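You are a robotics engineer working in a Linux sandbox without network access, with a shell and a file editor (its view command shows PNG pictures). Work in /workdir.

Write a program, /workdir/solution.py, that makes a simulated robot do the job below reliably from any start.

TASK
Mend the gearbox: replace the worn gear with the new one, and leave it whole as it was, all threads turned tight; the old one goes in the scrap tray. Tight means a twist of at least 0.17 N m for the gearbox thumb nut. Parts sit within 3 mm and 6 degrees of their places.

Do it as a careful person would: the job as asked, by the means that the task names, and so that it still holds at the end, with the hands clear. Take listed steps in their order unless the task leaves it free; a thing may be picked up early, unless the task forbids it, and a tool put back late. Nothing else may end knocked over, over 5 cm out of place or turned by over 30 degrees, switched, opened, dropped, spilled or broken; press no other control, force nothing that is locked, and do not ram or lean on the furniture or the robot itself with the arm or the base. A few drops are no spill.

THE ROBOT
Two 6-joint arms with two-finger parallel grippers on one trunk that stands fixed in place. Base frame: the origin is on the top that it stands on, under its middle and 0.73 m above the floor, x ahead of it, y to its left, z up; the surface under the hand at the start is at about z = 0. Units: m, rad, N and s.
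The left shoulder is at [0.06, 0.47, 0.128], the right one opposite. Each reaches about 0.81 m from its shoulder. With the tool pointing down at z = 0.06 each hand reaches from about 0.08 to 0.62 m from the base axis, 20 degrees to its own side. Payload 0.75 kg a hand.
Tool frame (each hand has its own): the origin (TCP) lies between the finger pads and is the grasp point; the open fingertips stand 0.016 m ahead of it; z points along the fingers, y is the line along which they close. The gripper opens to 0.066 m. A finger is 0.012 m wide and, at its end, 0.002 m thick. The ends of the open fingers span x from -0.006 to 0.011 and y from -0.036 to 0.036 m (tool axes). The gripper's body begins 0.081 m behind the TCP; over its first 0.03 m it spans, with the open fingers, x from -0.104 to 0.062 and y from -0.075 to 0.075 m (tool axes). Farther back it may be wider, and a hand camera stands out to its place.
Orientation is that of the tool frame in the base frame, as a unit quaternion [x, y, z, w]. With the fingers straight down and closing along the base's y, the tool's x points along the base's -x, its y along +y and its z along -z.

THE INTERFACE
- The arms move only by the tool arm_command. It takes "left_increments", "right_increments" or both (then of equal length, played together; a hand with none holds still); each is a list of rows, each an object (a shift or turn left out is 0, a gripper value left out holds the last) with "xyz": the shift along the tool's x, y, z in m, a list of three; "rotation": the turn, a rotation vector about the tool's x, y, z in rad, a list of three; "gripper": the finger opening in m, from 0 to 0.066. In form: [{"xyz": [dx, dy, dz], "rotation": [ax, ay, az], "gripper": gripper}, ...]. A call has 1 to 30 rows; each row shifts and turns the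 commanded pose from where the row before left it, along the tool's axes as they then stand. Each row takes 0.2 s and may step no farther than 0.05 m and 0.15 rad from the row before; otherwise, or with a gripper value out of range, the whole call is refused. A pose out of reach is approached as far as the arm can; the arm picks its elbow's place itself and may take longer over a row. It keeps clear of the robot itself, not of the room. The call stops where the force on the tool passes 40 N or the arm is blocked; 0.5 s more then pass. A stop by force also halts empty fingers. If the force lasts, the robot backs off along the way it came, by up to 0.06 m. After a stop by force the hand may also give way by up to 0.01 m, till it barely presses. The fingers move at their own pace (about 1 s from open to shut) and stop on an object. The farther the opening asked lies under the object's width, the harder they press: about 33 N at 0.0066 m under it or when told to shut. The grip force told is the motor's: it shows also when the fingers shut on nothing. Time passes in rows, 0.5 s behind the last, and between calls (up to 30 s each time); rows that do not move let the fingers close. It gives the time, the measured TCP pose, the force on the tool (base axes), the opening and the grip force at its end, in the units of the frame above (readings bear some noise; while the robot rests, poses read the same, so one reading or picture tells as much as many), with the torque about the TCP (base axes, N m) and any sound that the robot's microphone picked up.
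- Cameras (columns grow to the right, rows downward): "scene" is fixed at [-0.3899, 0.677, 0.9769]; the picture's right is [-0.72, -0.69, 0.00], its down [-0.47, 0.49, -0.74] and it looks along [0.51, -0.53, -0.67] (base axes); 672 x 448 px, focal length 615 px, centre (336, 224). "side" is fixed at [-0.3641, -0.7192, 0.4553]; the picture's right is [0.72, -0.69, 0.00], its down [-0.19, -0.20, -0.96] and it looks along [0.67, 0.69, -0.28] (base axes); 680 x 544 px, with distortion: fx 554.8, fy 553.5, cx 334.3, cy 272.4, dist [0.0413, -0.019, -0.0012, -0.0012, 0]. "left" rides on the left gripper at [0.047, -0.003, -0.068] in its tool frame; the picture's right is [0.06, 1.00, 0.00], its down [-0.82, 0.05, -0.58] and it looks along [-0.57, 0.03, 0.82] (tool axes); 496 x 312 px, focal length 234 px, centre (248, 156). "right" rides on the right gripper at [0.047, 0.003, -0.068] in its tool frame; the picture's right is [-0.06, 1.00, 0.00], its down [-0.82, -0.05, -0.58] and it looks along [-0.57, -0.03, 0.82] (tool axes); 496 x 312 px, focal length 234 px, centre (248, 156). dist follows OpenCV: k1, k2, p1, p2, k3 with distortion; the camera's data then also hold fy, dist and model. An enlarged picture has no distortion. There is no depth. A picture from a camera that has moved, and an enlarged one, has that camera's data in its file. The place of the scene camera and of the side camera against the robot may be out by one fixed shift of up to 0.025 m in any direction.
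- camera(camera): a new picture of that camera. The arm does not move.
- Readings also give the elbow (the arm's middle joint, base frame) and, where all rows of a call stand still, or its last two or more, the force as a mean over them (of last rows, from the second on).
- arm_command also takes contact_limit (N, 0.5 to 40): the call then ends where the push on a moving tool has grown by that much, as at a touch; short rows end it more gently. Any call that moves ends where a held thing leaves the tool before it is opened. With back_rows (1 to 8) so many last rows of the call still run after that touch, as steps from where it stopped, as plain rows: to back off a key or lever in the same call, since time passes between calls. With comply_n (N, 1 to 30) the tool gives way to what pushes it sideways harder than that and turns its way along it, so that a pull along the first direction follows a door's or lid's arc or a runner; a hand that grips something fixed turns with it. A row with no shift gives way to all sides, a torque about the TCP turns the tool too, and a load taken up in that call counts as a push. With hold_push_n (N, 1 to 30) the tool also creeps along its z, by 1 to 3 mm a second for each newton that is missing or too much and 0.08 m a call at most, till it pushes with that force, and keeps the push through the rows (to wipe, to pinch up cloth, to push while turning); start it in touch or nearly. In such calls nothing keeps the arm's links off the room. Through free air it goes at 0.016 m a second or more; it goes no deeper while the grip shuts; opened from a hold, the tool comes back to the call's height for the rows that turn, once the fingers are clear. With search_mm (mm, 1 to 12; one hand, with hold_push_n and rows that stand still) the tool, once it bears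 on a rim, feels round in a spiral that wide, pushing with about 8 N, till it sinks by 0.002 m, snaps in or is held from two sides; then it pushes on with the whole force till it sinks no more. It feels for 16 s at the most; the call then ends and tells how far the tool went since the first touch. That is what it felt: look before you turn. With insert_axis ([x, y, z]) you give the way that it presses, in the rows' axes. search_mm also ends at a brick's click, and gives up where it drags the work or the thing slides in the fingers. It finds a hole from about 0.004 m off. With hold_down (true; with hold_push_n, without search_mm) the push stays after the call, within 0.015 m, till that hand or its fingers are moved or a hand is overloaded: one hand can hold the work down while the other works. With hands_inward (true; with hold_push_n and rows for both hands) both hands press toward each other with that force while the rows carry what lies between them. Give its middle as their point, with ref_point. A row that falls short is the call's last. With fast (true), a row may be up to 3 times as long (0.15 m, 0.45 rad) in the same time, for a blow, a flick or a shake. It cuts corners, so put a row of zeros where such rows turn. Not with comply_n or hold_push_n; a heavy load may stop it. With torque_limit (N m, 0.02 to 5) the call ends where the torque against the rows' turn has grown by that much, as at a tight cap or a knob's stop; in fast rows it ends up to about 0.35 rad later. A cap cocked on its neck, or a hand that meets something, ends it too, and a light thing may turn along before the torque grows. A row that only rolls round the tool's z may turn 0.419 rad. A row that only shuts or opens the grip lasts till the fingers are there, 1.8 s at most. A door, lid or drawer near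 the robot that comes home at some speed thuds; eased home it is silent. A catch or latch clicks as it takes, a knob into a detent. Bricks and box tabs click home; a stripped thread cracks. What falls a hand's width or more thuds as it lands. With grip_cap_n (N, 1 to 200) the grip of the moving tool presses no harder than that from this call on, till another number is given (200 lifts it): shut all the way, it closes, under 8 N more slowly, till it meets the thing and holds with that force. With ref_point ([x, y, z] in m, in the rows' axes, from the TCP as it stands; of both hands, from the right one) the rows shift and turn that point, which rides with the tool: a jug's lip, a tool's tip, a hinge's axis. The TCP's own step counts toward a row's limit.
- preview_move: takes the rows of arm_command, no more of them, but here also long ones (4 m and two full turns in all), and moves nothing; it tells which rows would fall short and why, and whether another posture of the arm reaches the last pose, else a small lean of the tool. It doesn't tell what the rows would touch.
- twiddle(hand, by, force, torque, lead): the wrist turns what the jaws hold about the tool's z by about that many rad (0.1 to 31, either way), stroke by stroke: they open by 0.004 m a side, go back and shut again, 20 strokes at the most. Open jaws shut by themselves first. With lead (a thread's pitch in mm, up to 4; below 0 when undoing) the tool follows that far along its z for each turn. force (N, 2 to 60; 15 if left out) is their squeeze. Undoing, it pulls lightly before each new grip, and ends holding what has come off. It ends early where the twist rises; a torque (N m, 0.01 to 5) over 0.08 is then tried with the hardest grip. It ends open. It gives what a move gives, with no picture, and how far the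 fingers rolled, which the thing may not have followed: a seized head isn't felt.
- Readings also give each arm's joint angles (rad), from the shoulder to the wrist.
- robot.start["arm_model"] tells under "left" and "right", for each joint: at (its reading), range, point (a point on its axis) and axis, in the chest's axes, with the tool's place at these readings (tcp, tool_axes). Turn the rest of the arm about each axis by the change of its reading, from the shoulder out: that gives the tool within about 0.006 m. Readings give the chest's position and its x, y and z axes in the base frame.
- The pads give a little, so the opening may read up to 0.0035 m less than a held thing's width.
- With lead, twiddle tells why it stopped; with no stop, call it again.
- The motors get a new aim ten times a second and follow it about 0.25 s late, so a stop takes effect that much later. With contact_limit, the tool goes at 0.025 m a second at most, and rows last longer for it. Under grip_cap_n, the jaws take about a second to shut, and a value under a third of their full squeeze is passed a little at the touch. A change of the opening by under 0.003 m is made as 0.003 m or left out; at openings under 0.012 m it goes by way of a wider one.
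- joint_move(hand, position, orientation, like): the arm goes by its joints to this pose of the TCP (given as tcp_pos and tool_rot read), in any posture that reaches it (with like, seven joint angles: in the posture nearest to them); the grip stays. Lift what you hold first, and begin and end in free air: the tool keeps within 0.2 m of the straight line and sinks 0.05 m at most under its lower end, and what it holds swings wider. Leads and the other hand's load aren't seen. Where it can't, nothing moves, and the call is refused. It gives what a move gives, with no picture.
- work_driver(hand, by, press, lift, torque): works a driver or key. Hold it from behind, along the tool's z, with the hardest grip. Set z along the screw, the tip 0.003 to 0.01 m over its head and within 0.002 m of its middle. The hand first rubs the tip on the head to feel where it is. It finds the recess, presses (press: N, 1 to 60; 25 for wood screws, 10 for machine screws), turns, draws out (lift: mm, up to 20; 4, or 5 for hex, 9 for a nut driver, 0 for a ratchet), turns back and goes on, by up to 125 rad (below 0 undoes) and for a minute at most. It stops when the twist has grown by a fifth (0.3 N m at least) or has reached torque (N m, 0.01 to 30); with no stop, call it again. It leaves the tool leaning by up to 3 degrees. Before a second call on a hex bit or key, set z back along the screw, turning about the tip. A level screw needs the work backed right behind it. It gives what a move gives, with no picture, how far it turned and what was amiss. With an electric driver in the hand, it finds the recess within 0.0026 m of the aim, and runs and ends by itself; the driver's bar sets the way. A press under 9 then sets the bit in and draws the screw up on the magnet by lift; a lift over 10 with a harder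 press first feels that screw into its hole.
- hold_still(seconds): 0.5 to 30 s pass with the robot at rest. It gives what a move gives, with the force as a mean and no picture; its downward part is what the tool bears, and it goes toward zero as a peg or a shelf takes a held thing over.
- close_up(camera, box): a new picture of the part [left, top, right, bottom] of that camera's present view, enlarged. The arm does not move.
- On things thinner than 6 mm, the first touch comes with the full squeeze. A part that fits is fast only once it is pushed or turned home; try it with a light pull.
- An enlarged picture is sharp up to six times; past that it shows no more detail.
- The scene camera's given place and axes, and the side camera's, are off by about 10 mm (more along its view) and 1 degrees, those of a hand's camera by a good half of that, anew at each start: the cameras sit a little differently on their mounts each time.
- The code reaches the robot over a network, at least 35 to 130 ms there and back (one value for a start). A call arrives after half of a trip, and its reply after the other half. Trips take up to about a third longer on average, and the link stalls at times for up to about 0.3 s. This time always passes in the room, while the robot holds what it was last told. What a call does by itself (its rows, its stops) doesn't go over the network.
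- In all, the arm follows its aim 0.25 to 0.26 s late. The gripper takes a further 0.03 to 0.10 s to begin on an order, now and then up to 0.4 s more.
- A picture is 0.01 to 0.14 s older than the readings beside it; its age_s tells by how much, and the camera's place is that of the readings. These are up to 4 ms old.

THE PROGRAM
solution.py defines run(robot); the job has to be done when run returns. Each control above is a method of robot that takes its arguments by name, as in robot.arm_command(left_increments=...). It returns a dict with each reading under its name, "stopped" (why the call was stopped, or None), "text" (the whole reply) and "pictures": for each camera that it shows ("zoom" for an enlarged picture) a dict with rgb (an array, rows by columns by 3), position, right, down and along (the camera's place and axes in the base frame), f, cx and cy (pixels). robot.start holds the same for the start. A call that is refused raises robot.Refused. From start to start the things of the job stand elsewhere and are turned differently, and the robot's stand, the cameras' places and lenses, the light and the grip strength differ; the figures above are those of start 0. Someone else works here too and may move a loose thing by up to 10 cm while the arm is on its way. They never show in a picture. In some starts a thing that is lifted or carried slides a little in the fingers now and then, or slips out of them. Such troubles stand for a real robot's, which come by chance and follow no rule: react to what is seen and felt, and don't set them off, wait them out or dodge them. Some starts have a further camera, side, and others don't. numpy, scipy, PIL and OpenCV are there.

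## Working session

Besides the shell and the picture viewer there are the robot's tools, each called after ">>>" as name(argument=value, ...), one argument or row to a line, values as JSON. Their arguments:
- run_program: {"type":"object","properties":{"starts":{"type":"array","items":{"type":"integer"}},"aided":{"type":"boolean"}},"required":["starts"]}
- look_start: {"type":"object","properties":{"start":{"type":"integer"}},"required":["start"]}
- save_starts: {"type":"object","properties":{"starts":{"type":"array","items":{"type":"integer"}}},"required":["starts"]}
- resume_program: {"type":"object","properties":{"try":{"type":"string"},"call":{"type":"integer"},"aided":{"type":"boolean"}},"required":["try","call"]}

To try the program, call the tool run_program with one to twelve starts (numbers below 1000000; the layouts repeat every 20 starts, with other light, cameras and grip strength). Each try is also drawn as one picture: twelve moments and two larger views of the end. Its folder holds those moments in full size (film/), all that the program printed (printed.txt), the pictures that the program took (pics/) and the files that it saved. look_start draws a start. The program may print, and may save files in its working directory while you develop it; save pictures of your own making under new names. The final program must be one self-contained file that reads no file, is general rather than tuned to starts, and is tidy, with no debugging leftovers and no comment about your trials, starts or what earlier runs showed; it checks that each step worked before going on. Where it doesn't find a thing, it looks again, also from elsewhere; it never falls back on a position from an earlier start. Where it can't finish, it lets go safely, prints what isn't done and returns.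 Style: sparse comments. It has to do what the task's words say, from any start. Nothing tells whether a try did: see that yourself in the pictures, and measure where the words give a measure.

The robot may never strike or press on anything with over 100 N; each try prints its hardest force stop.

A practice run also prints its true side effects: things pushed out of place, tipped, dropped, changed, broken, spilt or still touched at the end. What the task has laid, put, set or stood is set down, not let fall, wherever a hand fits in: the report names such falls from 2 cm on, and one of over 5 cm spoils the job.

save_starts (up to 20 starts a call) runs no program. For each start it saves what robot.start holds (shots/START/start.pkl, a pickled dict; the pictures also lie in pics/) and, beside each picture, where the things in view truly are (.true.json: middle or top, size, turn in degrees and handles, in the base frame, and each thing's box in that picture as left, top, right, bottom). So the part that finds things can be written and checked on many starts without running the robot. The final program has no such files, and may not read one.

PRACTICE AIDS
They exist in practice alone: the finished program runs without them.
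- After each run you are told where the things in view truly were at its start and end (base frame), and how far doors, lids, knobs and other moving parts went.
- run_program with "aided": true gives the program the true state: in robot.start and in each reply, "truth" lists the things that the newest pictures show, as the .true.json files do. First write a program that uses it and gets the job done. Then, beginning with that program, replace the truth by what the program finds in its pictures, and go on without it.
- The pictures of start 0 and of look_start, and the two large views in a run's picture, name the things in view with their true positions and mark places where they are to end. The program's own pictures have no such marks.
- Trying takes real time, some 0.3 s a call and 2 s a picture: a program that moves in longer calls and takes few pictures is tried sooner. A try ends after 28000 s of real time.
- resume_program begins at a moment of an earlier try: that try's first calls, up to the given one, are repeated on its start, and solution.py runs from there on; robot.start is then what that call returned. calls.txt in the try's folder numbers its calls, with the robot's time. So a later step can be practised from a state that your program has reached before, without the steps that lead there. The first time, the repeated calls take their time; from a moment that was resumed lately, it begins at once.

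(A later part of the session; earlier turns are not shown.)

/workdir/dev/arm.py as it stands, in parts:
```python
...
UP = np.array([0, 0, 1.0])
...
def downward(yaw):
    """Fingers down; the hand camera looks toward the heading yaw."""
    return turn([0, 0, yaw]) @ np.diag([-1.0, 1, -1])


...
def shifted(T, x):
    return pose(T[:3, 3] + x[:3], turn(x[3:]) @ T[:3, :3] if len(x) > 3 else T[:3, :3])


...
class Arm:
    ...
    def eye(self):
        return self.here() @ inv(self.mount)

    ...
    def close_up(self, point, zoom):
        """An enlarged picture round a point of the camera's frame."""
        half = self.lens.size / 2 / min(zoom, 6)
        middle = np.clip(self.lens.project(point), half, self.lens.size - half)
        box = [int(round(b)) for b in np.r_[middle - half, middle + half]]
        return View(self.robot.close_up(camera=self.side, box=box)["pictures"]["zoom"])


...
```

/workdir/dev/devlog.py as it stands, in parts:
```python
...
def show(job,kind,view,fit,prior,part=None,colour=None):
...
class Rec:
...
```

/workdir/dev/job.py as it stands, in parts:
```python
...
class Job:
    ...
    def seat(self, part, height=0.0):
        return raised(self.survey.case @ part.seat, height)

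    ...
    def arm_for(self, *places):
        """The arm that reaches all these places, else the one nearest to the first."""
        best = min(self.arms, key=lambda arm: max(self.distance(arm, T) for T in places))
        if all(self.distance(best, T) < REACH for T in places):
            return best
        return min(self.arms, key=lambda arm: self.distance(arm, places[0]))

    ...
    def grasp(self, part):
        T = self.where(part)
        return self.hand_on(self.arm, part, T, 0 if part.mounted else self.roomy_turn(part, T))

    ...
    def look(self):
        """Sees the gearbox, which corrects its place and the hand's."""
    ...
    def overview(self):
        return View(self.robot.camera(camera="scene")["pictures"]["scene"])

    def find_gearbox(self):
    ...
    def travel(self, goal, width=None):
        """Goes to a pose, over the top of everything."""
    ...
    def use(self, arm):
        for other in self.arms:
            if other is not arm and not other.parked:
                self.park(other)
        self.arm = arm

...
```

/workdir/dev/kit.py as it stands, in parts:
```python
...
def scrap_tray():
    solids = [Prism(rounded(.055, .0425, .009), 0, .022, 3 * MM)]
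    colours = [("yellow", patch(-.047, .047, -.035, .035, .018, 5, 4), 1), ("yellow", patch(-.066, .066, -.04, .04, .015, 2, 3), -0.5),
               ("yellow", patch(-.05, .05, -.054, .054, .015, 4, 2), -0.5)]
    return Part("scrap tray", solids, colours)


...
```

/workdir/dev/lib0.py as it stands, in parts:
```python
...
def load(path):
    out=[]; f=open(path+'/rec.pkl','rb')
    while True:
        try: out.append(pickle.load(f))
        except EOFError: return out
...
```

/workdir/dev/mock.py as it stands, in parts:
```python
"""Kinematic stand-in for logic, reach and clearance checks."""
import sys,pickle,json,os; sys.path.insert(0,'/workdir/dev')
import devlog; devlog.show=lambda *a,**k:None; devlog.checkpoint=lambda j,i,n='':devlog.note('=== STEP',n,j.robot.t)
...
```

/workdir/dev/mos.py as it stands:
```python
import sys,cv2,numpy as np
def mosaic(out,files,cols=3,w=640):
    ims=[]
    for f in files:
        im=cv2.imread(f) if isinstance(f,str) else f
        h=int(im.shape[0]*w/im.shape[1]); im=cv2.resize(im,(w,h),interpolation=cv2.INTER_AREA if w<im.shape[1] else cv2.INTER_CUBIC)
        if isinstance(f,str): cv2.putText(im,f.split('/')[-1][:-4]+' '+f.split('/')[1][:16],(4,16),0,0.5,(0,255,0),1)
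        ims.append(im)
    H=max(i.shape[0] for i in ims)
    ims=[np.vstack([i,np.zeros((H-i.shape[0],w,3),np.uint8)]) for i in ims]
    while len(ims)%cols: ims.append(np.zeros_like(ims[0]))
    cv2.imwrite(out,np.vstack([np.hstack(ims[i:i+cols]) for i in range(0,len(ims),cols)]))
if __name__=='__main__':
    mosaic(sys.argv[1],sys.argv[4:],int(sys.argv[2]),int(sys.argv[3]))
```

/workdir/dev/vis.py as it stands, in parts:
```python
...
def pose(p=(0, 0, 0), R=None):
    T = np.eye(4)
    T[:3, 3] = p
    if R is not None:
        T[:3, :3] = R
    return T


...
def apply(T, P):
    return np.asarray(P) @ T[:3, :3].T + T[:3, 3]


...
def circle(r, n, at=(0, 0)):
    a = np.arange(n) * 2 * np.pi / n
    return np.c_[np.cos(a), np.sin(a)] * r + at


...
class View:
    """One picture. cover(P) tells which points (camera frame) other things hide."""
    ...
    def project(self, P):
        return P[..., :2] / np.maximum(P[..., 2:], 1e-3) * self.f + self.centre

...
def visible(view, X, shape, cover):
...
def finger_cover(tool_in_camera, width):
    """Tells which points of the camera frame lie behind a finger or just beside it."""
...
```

View /workdir/view/m.png

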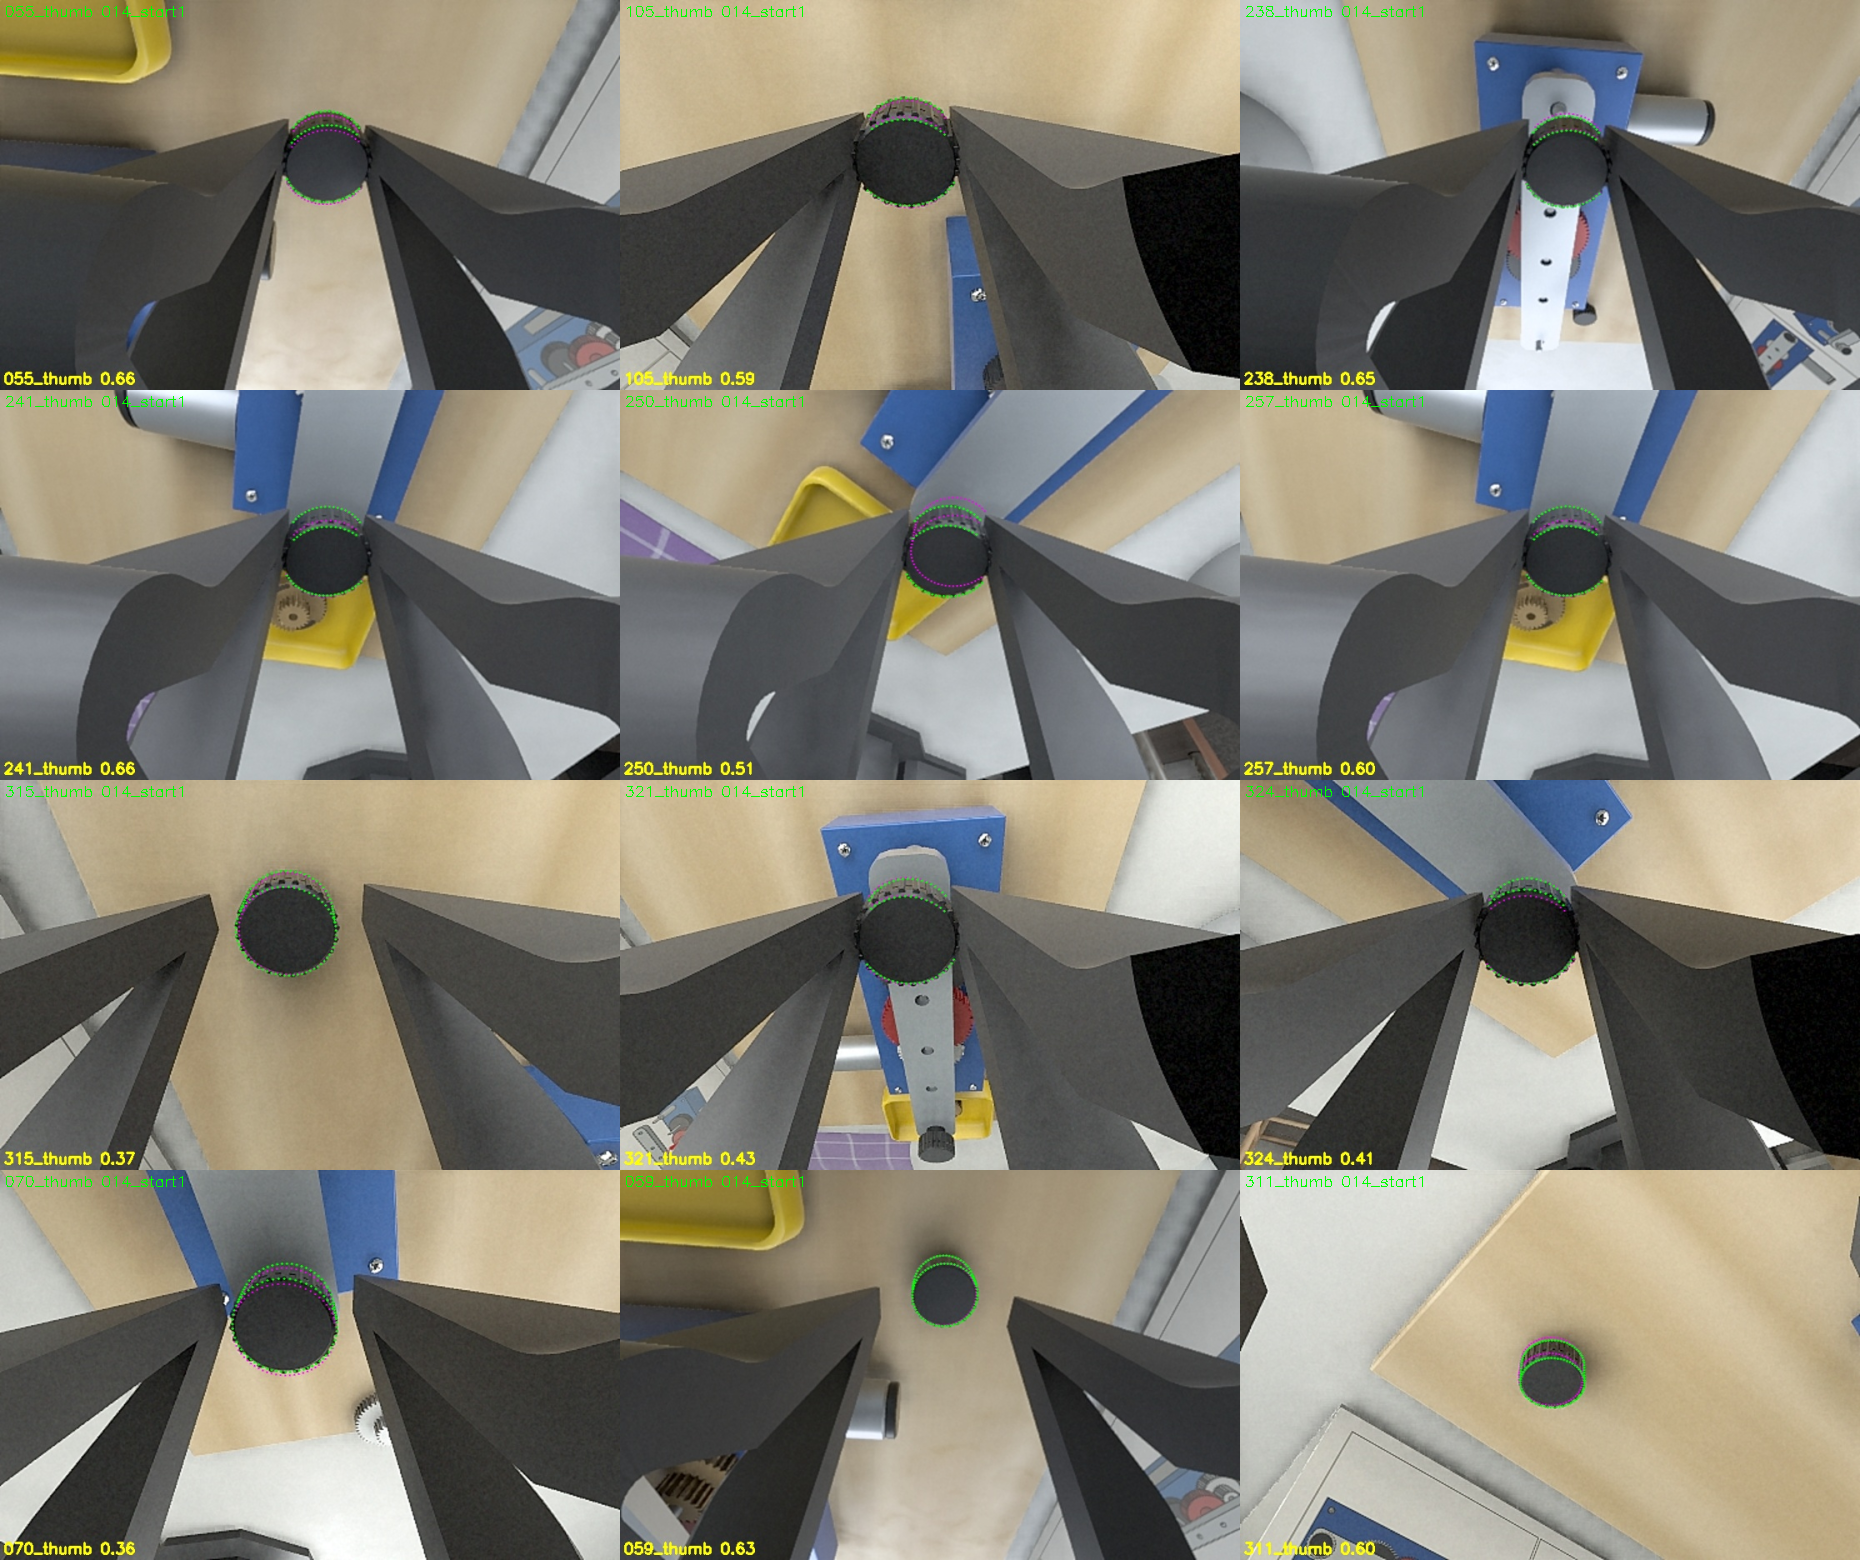

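```bash
cd /workdir; cat dev/lib0.py | head -40; cat > dev/ana.py <<'E'
import sys,pickle; sys.path.insert(0,'/workdir/dev')
from job import *
def loadall(p):
    out=[]; f=open(p,'rb')
    while True:
        try: out.append(pickle.load(f))
        except EOFError: return out
def seen(run):
    rec={r[3]:r for r in loadall(f'/workdir/runs/{run}/rec.pkl')}
    S=loadall(f'/workdir/runs/{run}/seen/all.pkl')
    for s in S:
        n=s['n']
        while not (rec[n][2].get('pictures')): n-=1
        p=rec[n][2]['pictures']; s['pic']=p['zoom'] if 'zoom' in p else p[s['side']]; s['truth']=rec[n][2].get('truth'); s['run']=run
    return S,rec
def crop(s,shape=None,X=None,size=600,span=.022,mid=(0,0,.01),gamma=.5,cover=True):
    v=View(s['pic']); X=s['X'] if X is None else X
    c=apply(s['X'],mid); u=v.project(c); k=size/2/(span/c[2]*v.f)
    M=np.array([[k,0,size/2-k*u[0]],[0,k,size/2-k*u[1]]])
    im=cv2.warpAffine(v.rgb[:,:,::-1],M,(size,size),flags=cv2.INTER_CUBIC); im=(255*(im/255.)**gamma).astype(np.uint8)
    if shape:
        E=visible(v,X,shape,finger_cover(s['fingers'],s['width']) if cover else None)
        for p in v.project(apply(X,E[:,:3])): cv2.circle(im,tuple(np.round((M@np.r_[p,1])*8).astype(int)),10,(0,255,0),-1,cv2.LINE_AA,3)
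    cv2.putText(im,'%s %d'%(s['run'][:3],s['n']),(4,16),0,.5,(0,255,255),1)
    return im
def sheet(ims,cols,out='/workdir/view/m.png'):
    while len(ims)%cols: ims.append(np.zeros_like(ims[0]))
    cv2.imwrite(out,np.vstack([np.hstack(ims[i:i+cols]) for i in range(0,len(ims),cols)]))
E
python3 - <<'E'
import sys; sys.path.insert(0,'/workdir/dev')
from ana import *
S,rec=seen('014_start1')
N=[s for s in S if s['part']=='thumb nut']
print([s['n'] for s in N])
sheet([crop(s) for s in N if s['n'] in(311,313,315,105,109,228)],3)
E
```

```text
import numpy as np, pickle, os
from scipy.spatial.transform import Rotation as Rot
LOG=[]
def log(*a):
    open('log.txt','a').write(' '.join(str(x) for x in a)+'\n')
np.set_printoptions(precision=4,suppress=True,linewidth=200)
def down(yaw):
    return Rot.from_euler('z',yaw,degrees=True).as_matrix()@np.diag([-1.,1,-1])
class Arm:
    def __init__(s,robot,h):
        s.r=robot; s.h=h; s.upd(robot.start); s.cp=s.p.copy(); s.cR=s.R.copy()
    def upd(s,r):
        s.last=r
        if s.h+'_tcp_pos' in r:
            s.p=np.array(r[s.h+'_tcp_pos']); s.R=Rot.from_quat(r[s.h+'_tool_rot']).as_matrix()
            s.q=np.array(r[s.h+'_joint angles']); s.F=np.array(r[s.h+'_contact_force']); s.M=np.array(r[s.h+'_moment']); s.w=r[s.h+'_width']
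    def rows(s,p,R,step=0.03,rstep=0.14,g=None,n=1):
        rv=Rot.from_matrix(s.cR.T@R).as_rotvec(); d=p-s.cp
        n=max(n,int(np.ceil(np.linalg.norm(d)/step)),int(np.ceil(np.linalg.norm(rv)/rstep)))
        out=[]; Rc=s.cR.copy()
        for i in range(n):
            row={'xyz':(Rc.T@d/n).tolist(),'rotation':(rv/n).tolist()}
            if g is not None: row['gripper']=g
            out.append(row); Rc=Rc@Rot.from_rotvec(rv/n).as_matrix()
        s.cp=np.array(p,float); s.cR=R.copy()
        return out
    def cmd(s,rows,**k):
        r=s.r.arm_command(**{s.h+'_increments':rows},**k); s.upd(r); return r
    def go(s,p,R=None,still=0,g=None,step=0.03,n=1,**k):
        rows=s.rows(np.array(p,float),s.cR if R is None else R,g=g,step=step,n=n)+[{}]*still
        for i in range(0,len(rows),30): r=s.cmd(rows[i:i+30],**k)
        return r
    def st(s,t=''):
        log(t,s.h,'t',s.last.get('clock'),'cmd',s.cp,'err mm',np.round((s.p-s.cp)*1e3,1),'rot',np.round(np.degrees(Rot.from_matrix(s.R@s.cR.T).as_rotvec()),2),'q',s.q,'F',s.F,'M',s.M,'w',s.w,s.last.get('stopped'))

class Rec:
    """Wraps the robot and records every call."""
    def __init__(s,robot):
        s._r=robot; s.start=robot.start; s.Refused=robot.Refused; s.calls=[]; s._f=open('rec.pkl','wb'); pickle.dump(('start',{},robot.start,None),s._f); s.tag=None
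    def __getattr__(s,n):
[26, 34, 40, 47, 50, 55, 59, 70, 77, 86, 97, 100, 105, 109, 228, 231, 238, 241, 250, 254, 257, 264, 267, 275, 280, 301, 305, 311, 313, 315, 321, 324, 333, 336, 343, 351, 371]
```

View /workdir/view/m.png

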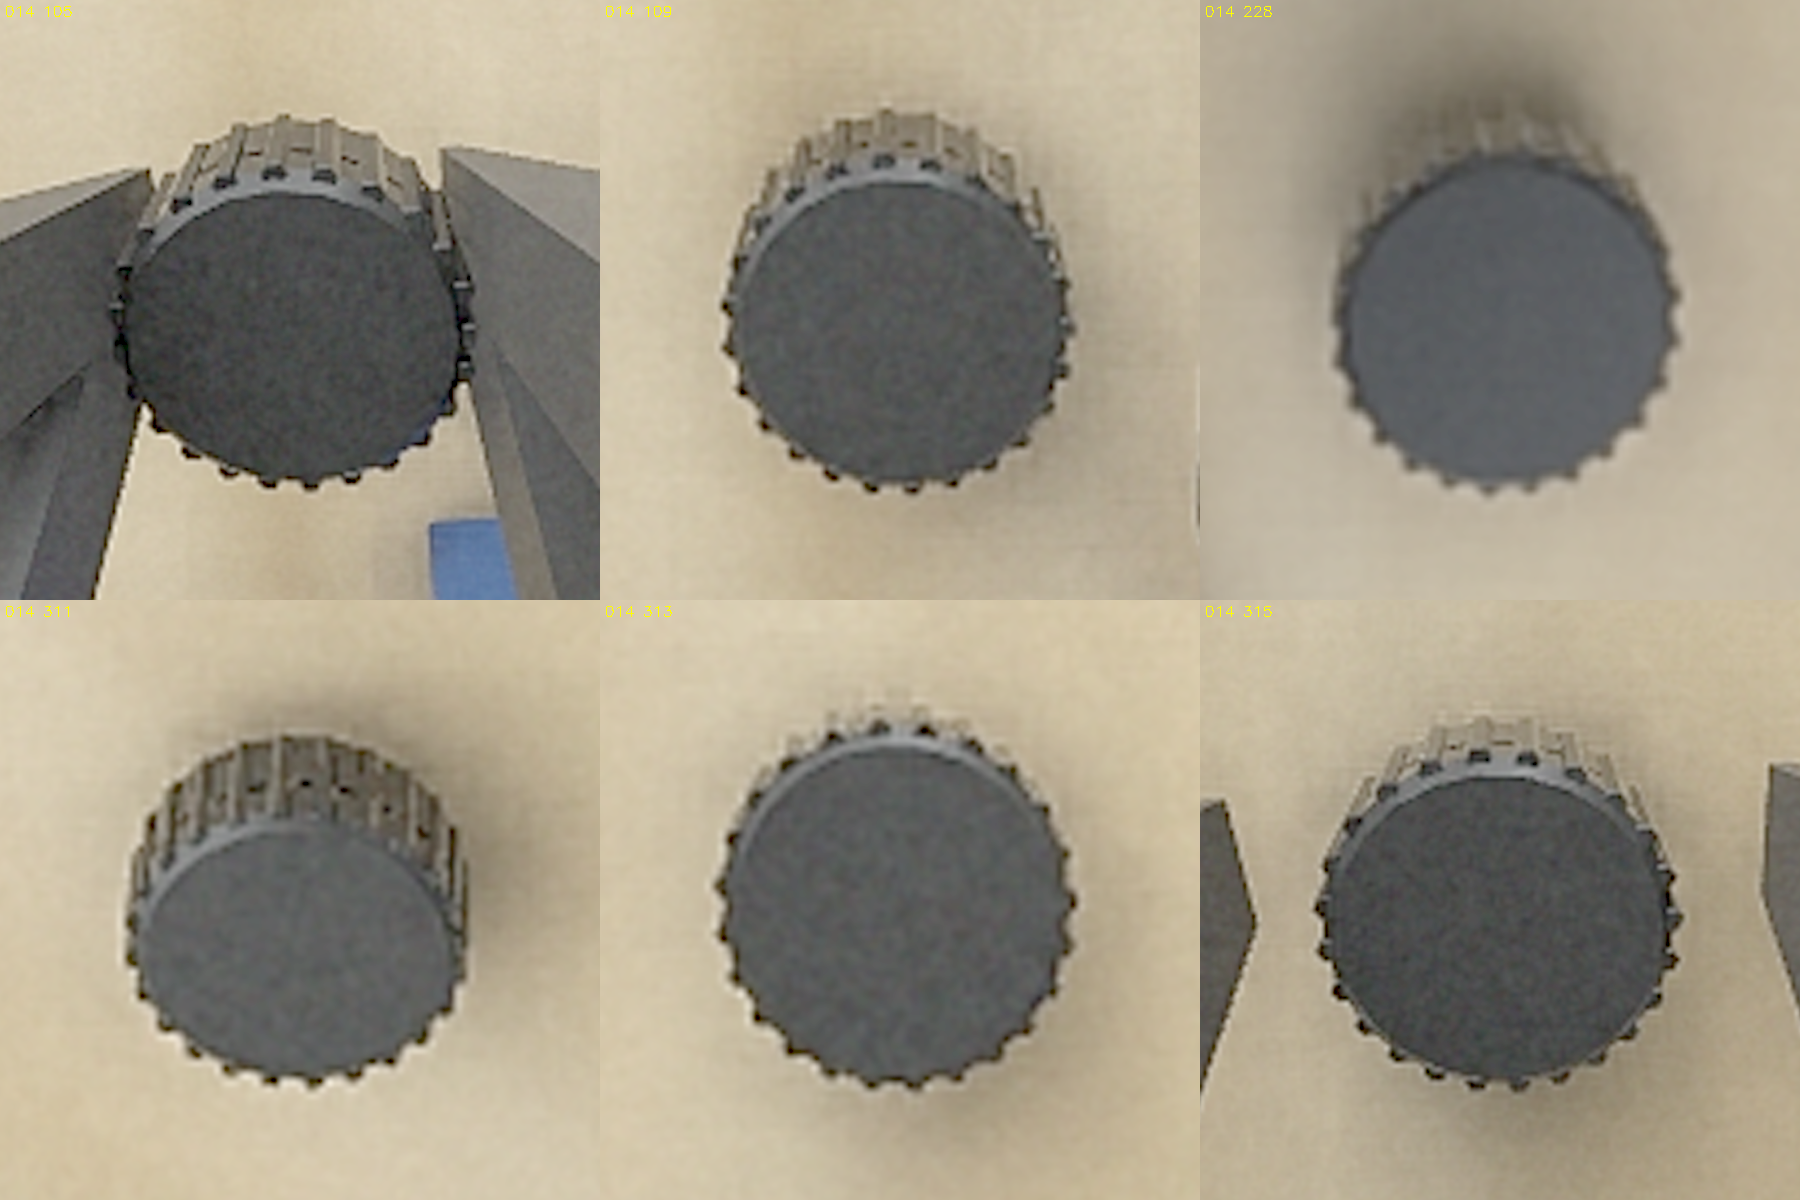

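```bash
cd /workdir; for r in runs/*; do echo $r $(ls $r/pics 2>/dev/null | grep -c zoom.png); done; python3 dev/mos.py view/m.png 6 300 $(ls runs/00[2-9]*/pics/*zoom.png runs/01[0-2]*/pics/*zoom.png 2>/dev/null | head -48)
```

```text
runs/002_start4 16
runs/002_start7 16
runs/003_start4 1
runs/004_start4 7
runs/005_start0 0
runs/005_start4 0
runs/006_start4 3
runs/007_start4 6
runs/008_start4 0
runs/009_start4 2
runs/010_start4 11
runs/011_start4 10
runs/012_start4 1
runs/013_start1 4
runs/014_start1 14
```

View /workdir/view/m.png

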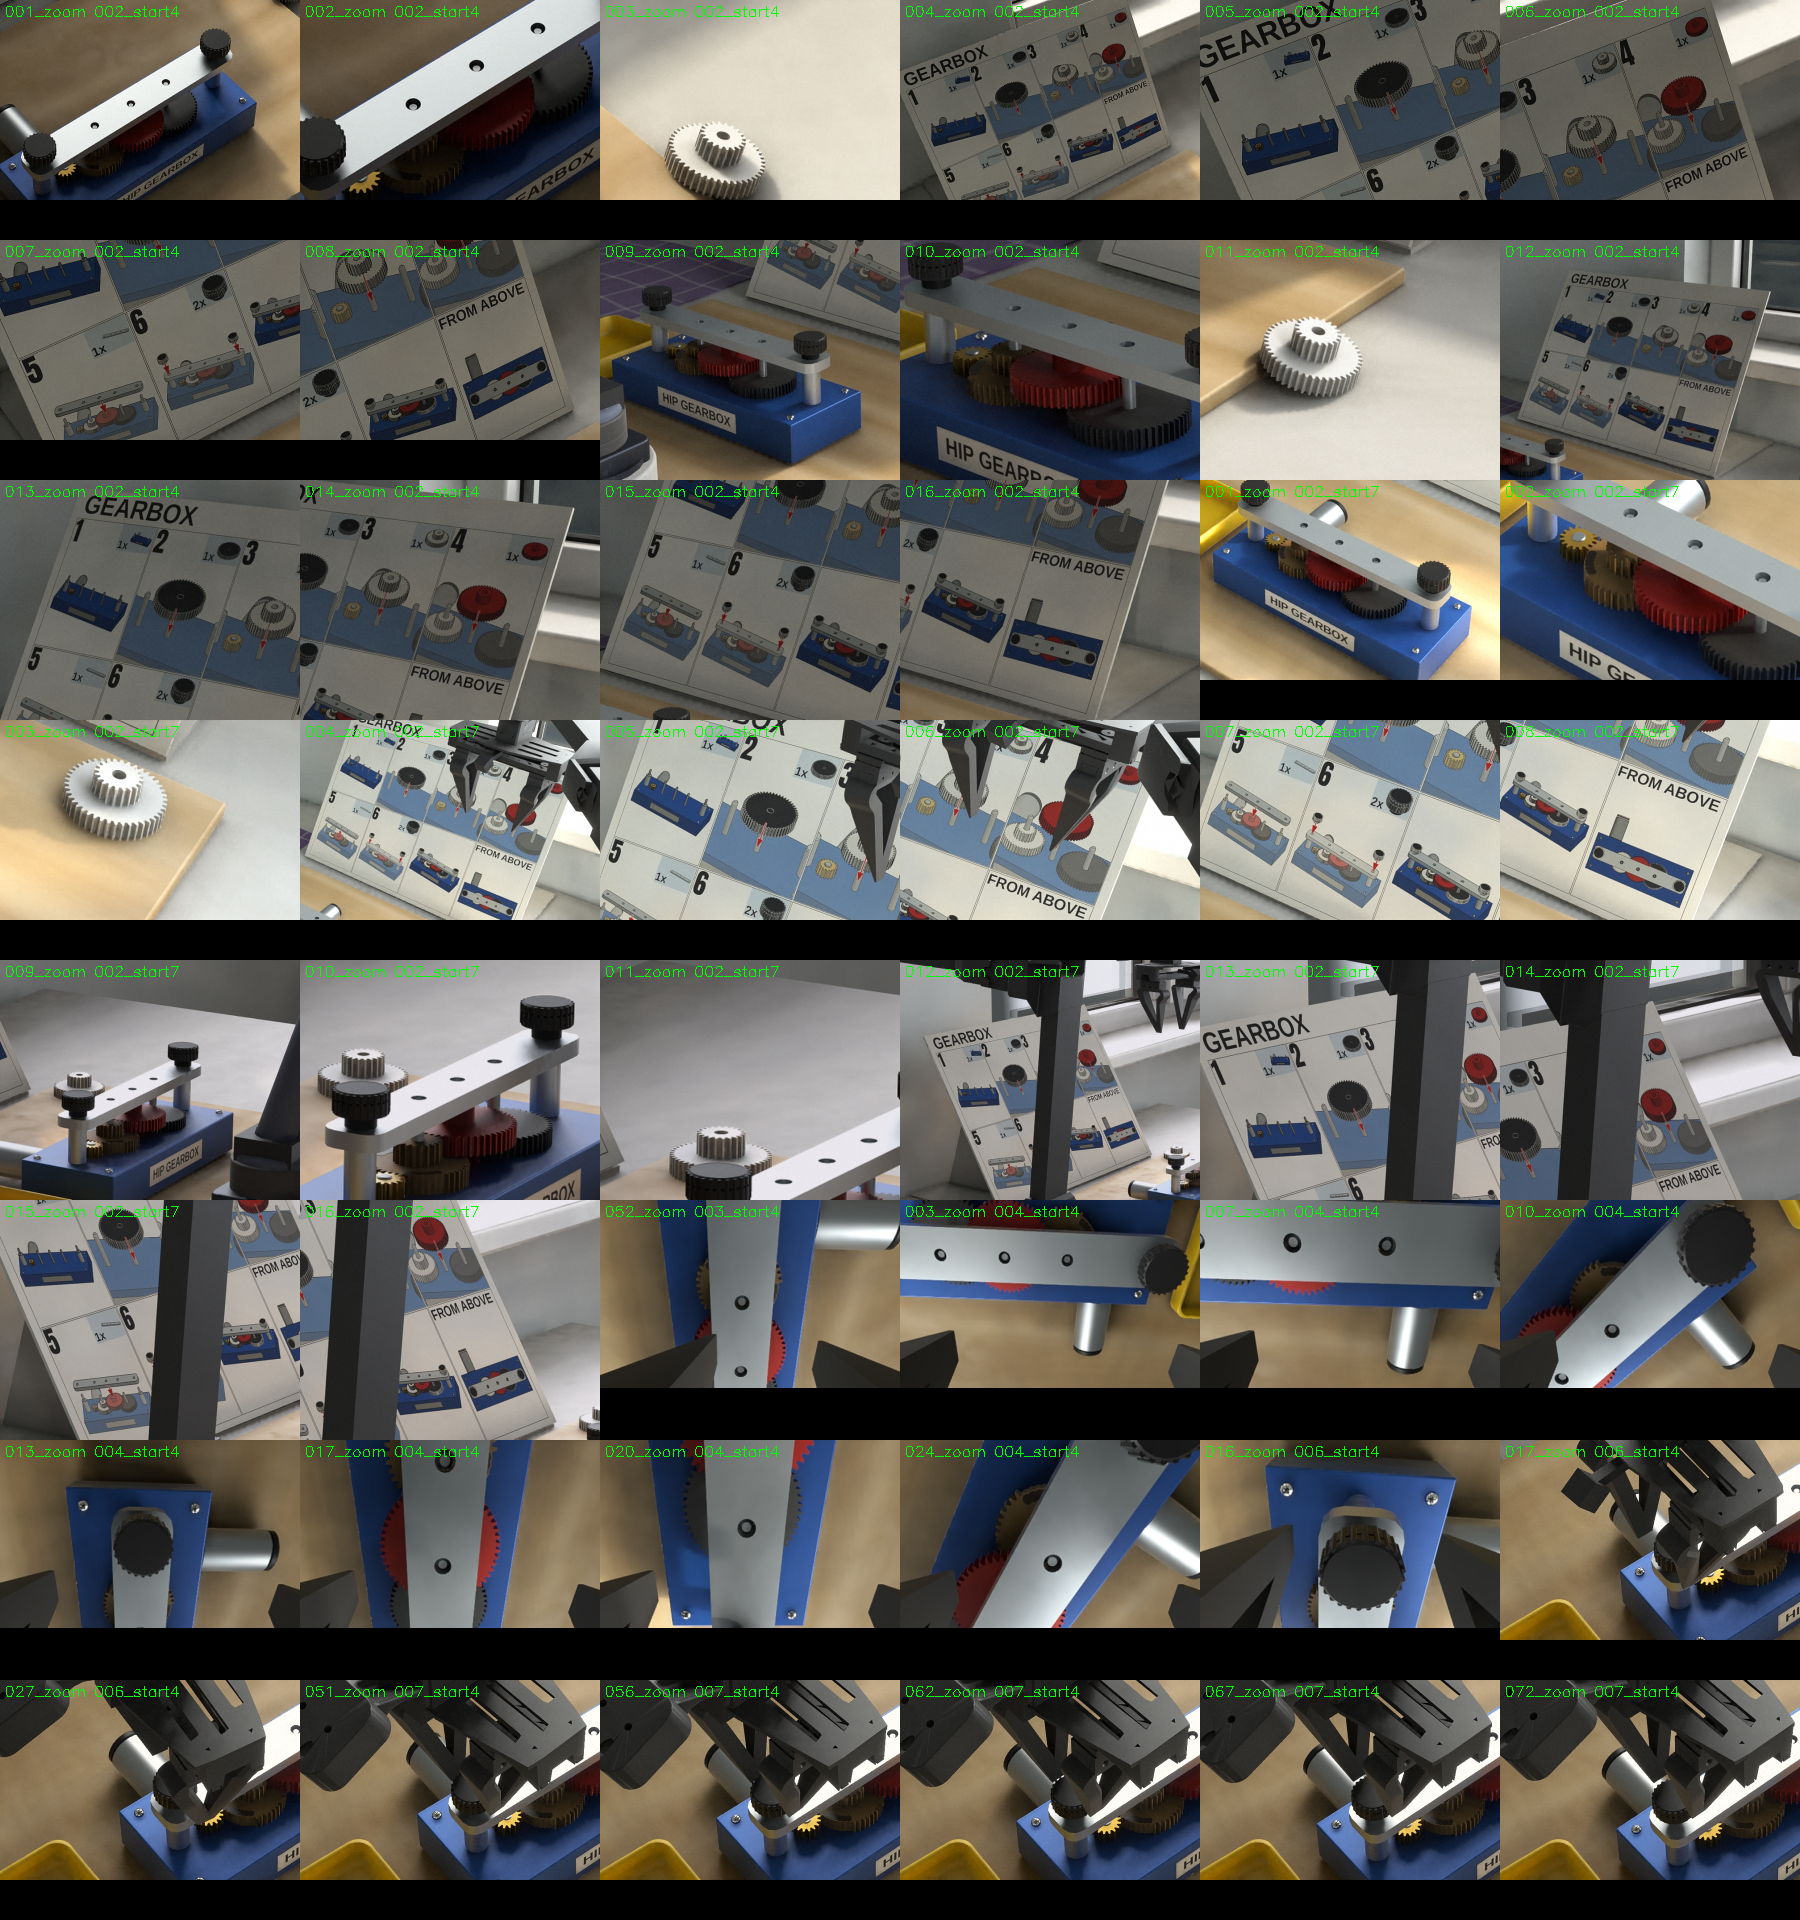

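```bash
cd /workdir; cat > solution.py <<'E'
import sys
sys.path.insert(0,'/workdir/dev')
from job import *
from devlog import Rec, show
def run(robot):
    J=Job(Rec(robot)); J.find_gearbox()
    nut=J.nuts[0]; arm=J.arm_for(J.seat(nut)); J.use(arm)
    def snap(part,T,px):
        X=inv(arm.eye())@T; m=apply(X,UP*part.top/2)
        v=arm.close_up(m,px/part.radius*m[2]/arm.lens.f)
        show(J,'see',v,Fit(X,None,0,0),X,part,0)
    for off in((0,0,.04),(0,0,0),(0,.04,.02),(0,.09,.02),(0,.06,-.01)):
        s=np.sign(arm.shoulder[1])
        J.travel(shifted(J.grasp(nut),np.array(off)*[1,s,1]+[0,0,.012 if off[1] else 0]),.06); J.look(); snap(nut,J.seat(nut),110)
    arm=J.arms[0]; J.use(arm)
    T=J.survey.case@pose((0,.178,.009))
    for off,a in(((0,.12,.11),-1.57),((-.03,.06,.09),-1.2),((0,.0,.13),-1.57)):
        J.travel(pose(T[:3,3]+off,downward(a)),.066); J.look(); snap(J.tray,T,190)
E
```

```text
(no output)
```

>>> run_program(
  starts=[25],
  aided=true,
)

```text
start 25: the program ran to its end; ended at 47 s after 30 calls; force stops 0; side effects: none; picture: runs/015_start25/film.png
truly, at the start (base frame, m): output gear middle [0.175, -0.051, 0.048], turned -90.0 degrees; new gear middle [0.292, -0.212, 0.019], turned 25.0 degrees; middle gear middle [0.175, -0.015, 0.058], turned -90.0 degrees; bearing bridge middle [0.175, -0.015, 0.077], turned -90.0 degrees; gearbox thumb nut middle [0.175, 0.073, 0.089], turned -90.0 degrees; gearbox thumb nut middle [0.175, -0.103, 0.089], turned -90.0 degrees; worn gear middle [0.175, 0.021, 0.053], turned -90.0 degrees; scrap top [0.175, 0.163, 0.013], turned -90.0 degrees; gearbox leaflet middle [0.476, -0.034, 0.133], turned -91.0 degrees; gearbox case middle [0.2, -0.015, 0.049], turned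 -90.0 degrees; gearbox board middle [0.21, -0.015, 0.005], turned -90.0 degrees; dust cloth middle [0.351, 0.374, 0.001], its own corners [[0.218, 0.51, 0.002], [0.214, 0.25, 0.001], [0.477, 0.243, 0.001], [0.48, 0.503, 0.002]], 100% lying open; scrap tray middle [0.175, 0.163, 0.02], turned -90.0 degrees
truly, at the end (base frame, m): output gear middle [0.175, -0.051, 0.048], turned -90.0 degrees; new gear middle [0.292, -0.212, 0.019], turned 25.0 degrees; middle gear middle [0.175, -0.015, 0.058], turned -90.0 degrees; bearing bridge middle [0.175, -0.015, 0.077], turned -90.0 degrees; gearbox thumb nut middle [0.175, 0.073, 0.089], turned -90.0 degrees; gearbox thumb nut middle [0.175, -0.103, 0.089], turned -90.0 degrees; worn gear middle [0.175, 0.021, 0.053], turned -90.0 degrees; scrap top [0.175, 0.163, 0.013], turned -90.0 degrees; scrap tray middle [0.175, 0.163, 0.02], turned -90.0 degrees; gearbox case middle [0.2, -0.015, 0.049], turned -90.0 degrees; gearbox board middle [0.21, -0.015, 0.005], turned -90.0 degrees; dust cloth middle [0.351, 0.374, 0.001], its own corners [[0.218, 0.51, 0.002], [0.214, 0.25, 0.001], [0.477, 0.243, 0.001], [0.48, 0.503, 0.002]], 100% lying open; gearbox leaflet middle [0.476, -0.034, 0.133], turned -91.0 degrees
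```

```bash
cd /workdir; grep -E "look|gearbox" runs/015_start25/log.txt | cut -c1-200; python3 - <<'E'
import sys; sys.path.insert(0,'/workdir/dev')
from ana import *
S,rec=seen('015_start25')
sheet([crop(s,span=.018) for s in S if s['part']=='thumb nut']+[crop(s,scrap_tray().solids,span=.085,gamma=.8) for s in S if s['part']=='scrap tray'],3)
E
```

```text
scene gearbox [ 0.182  -0.0008] 0.5294152276697104
hand gearbox [ 0.1775 -0.0251] 0.657076320741866
 look 005 r 10.5 0.73 341 surprise [-3.1 -2.  -3.6  1.3 -1.5  0. ] at [ -4.3 -82.3 178.7] G [177.5 -25.1  -1.9] m [0. 0. 0. 0.]
 look 008 l 24.2 0.69 277 surprise [  6.3 -10.7  -1.2  -0.1  -0.3   2.9] at [  0.3  89.3 136. ] G [179.7 -23.5  -1.8] m [0. 0. 0. 0.]
 look 011 l 26.6 0.61 249 surprise [ 0.5  0.3 -0.1  0.   0.2 -0. ] at [ 1.3 87.8 97.4] G [177.4 -18.8  -2.2] m [ 0.7 -0.1  0.  -0. ]
 look 014 l 29.6 0.64 273 surprise [ 1.4 -0.3 -0.1  0.  -0.  -0.1] at [ -0.3 128.3 131.5] G [177.  -18.8  -2.2] m [ 0.7 -0.1  0.  -0. ]
 look 017 l 32.3 0.59 254 surprise [ 1.3  0.1 -0.8 -0.1  0.2  0. ] at [ -2.3 177.6 133. ] G [176.5 -19.   -1.4] m [ 0.6 -0.1  0.  -0. ]
 look 020 l 35.4 0.56 221 surprise [-0.1  0.1 -0.2 -0.1  0.2 -0.1] at [ -0.7 147.9 102.2] G [176.3 -19.1  -0.9] m [ 0.6 -0.1  0.  -0. ]
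 look 023 l 39.6 0.69 156 surprise [ 1.4  0.1  0.1  0.1 -0.   0.2] at [ -2.6 297.4 119.6] G [176.3 -19.1  -0.8] m [ 0.6 -0.1  0.  -0. ]
 look 026 l 42.5 0.60 155 surprise [ 1.3 -0.6 -0.4 -0.2  0.1 -0.3] at [-29.4 239.1  98.6] G [176.2 -19.2  -0.6] m [ 0.6 -0.1  0.  -0. ]
 look 029 l 45.5 0.60 260 surprise [-1.2  0.2 -0.4 -0.1  0.1  0.1] at [  1.4 179.1 137.8] G [176.2 -19.4  -0.6] m [ 1.  0. -0. -0.]
```

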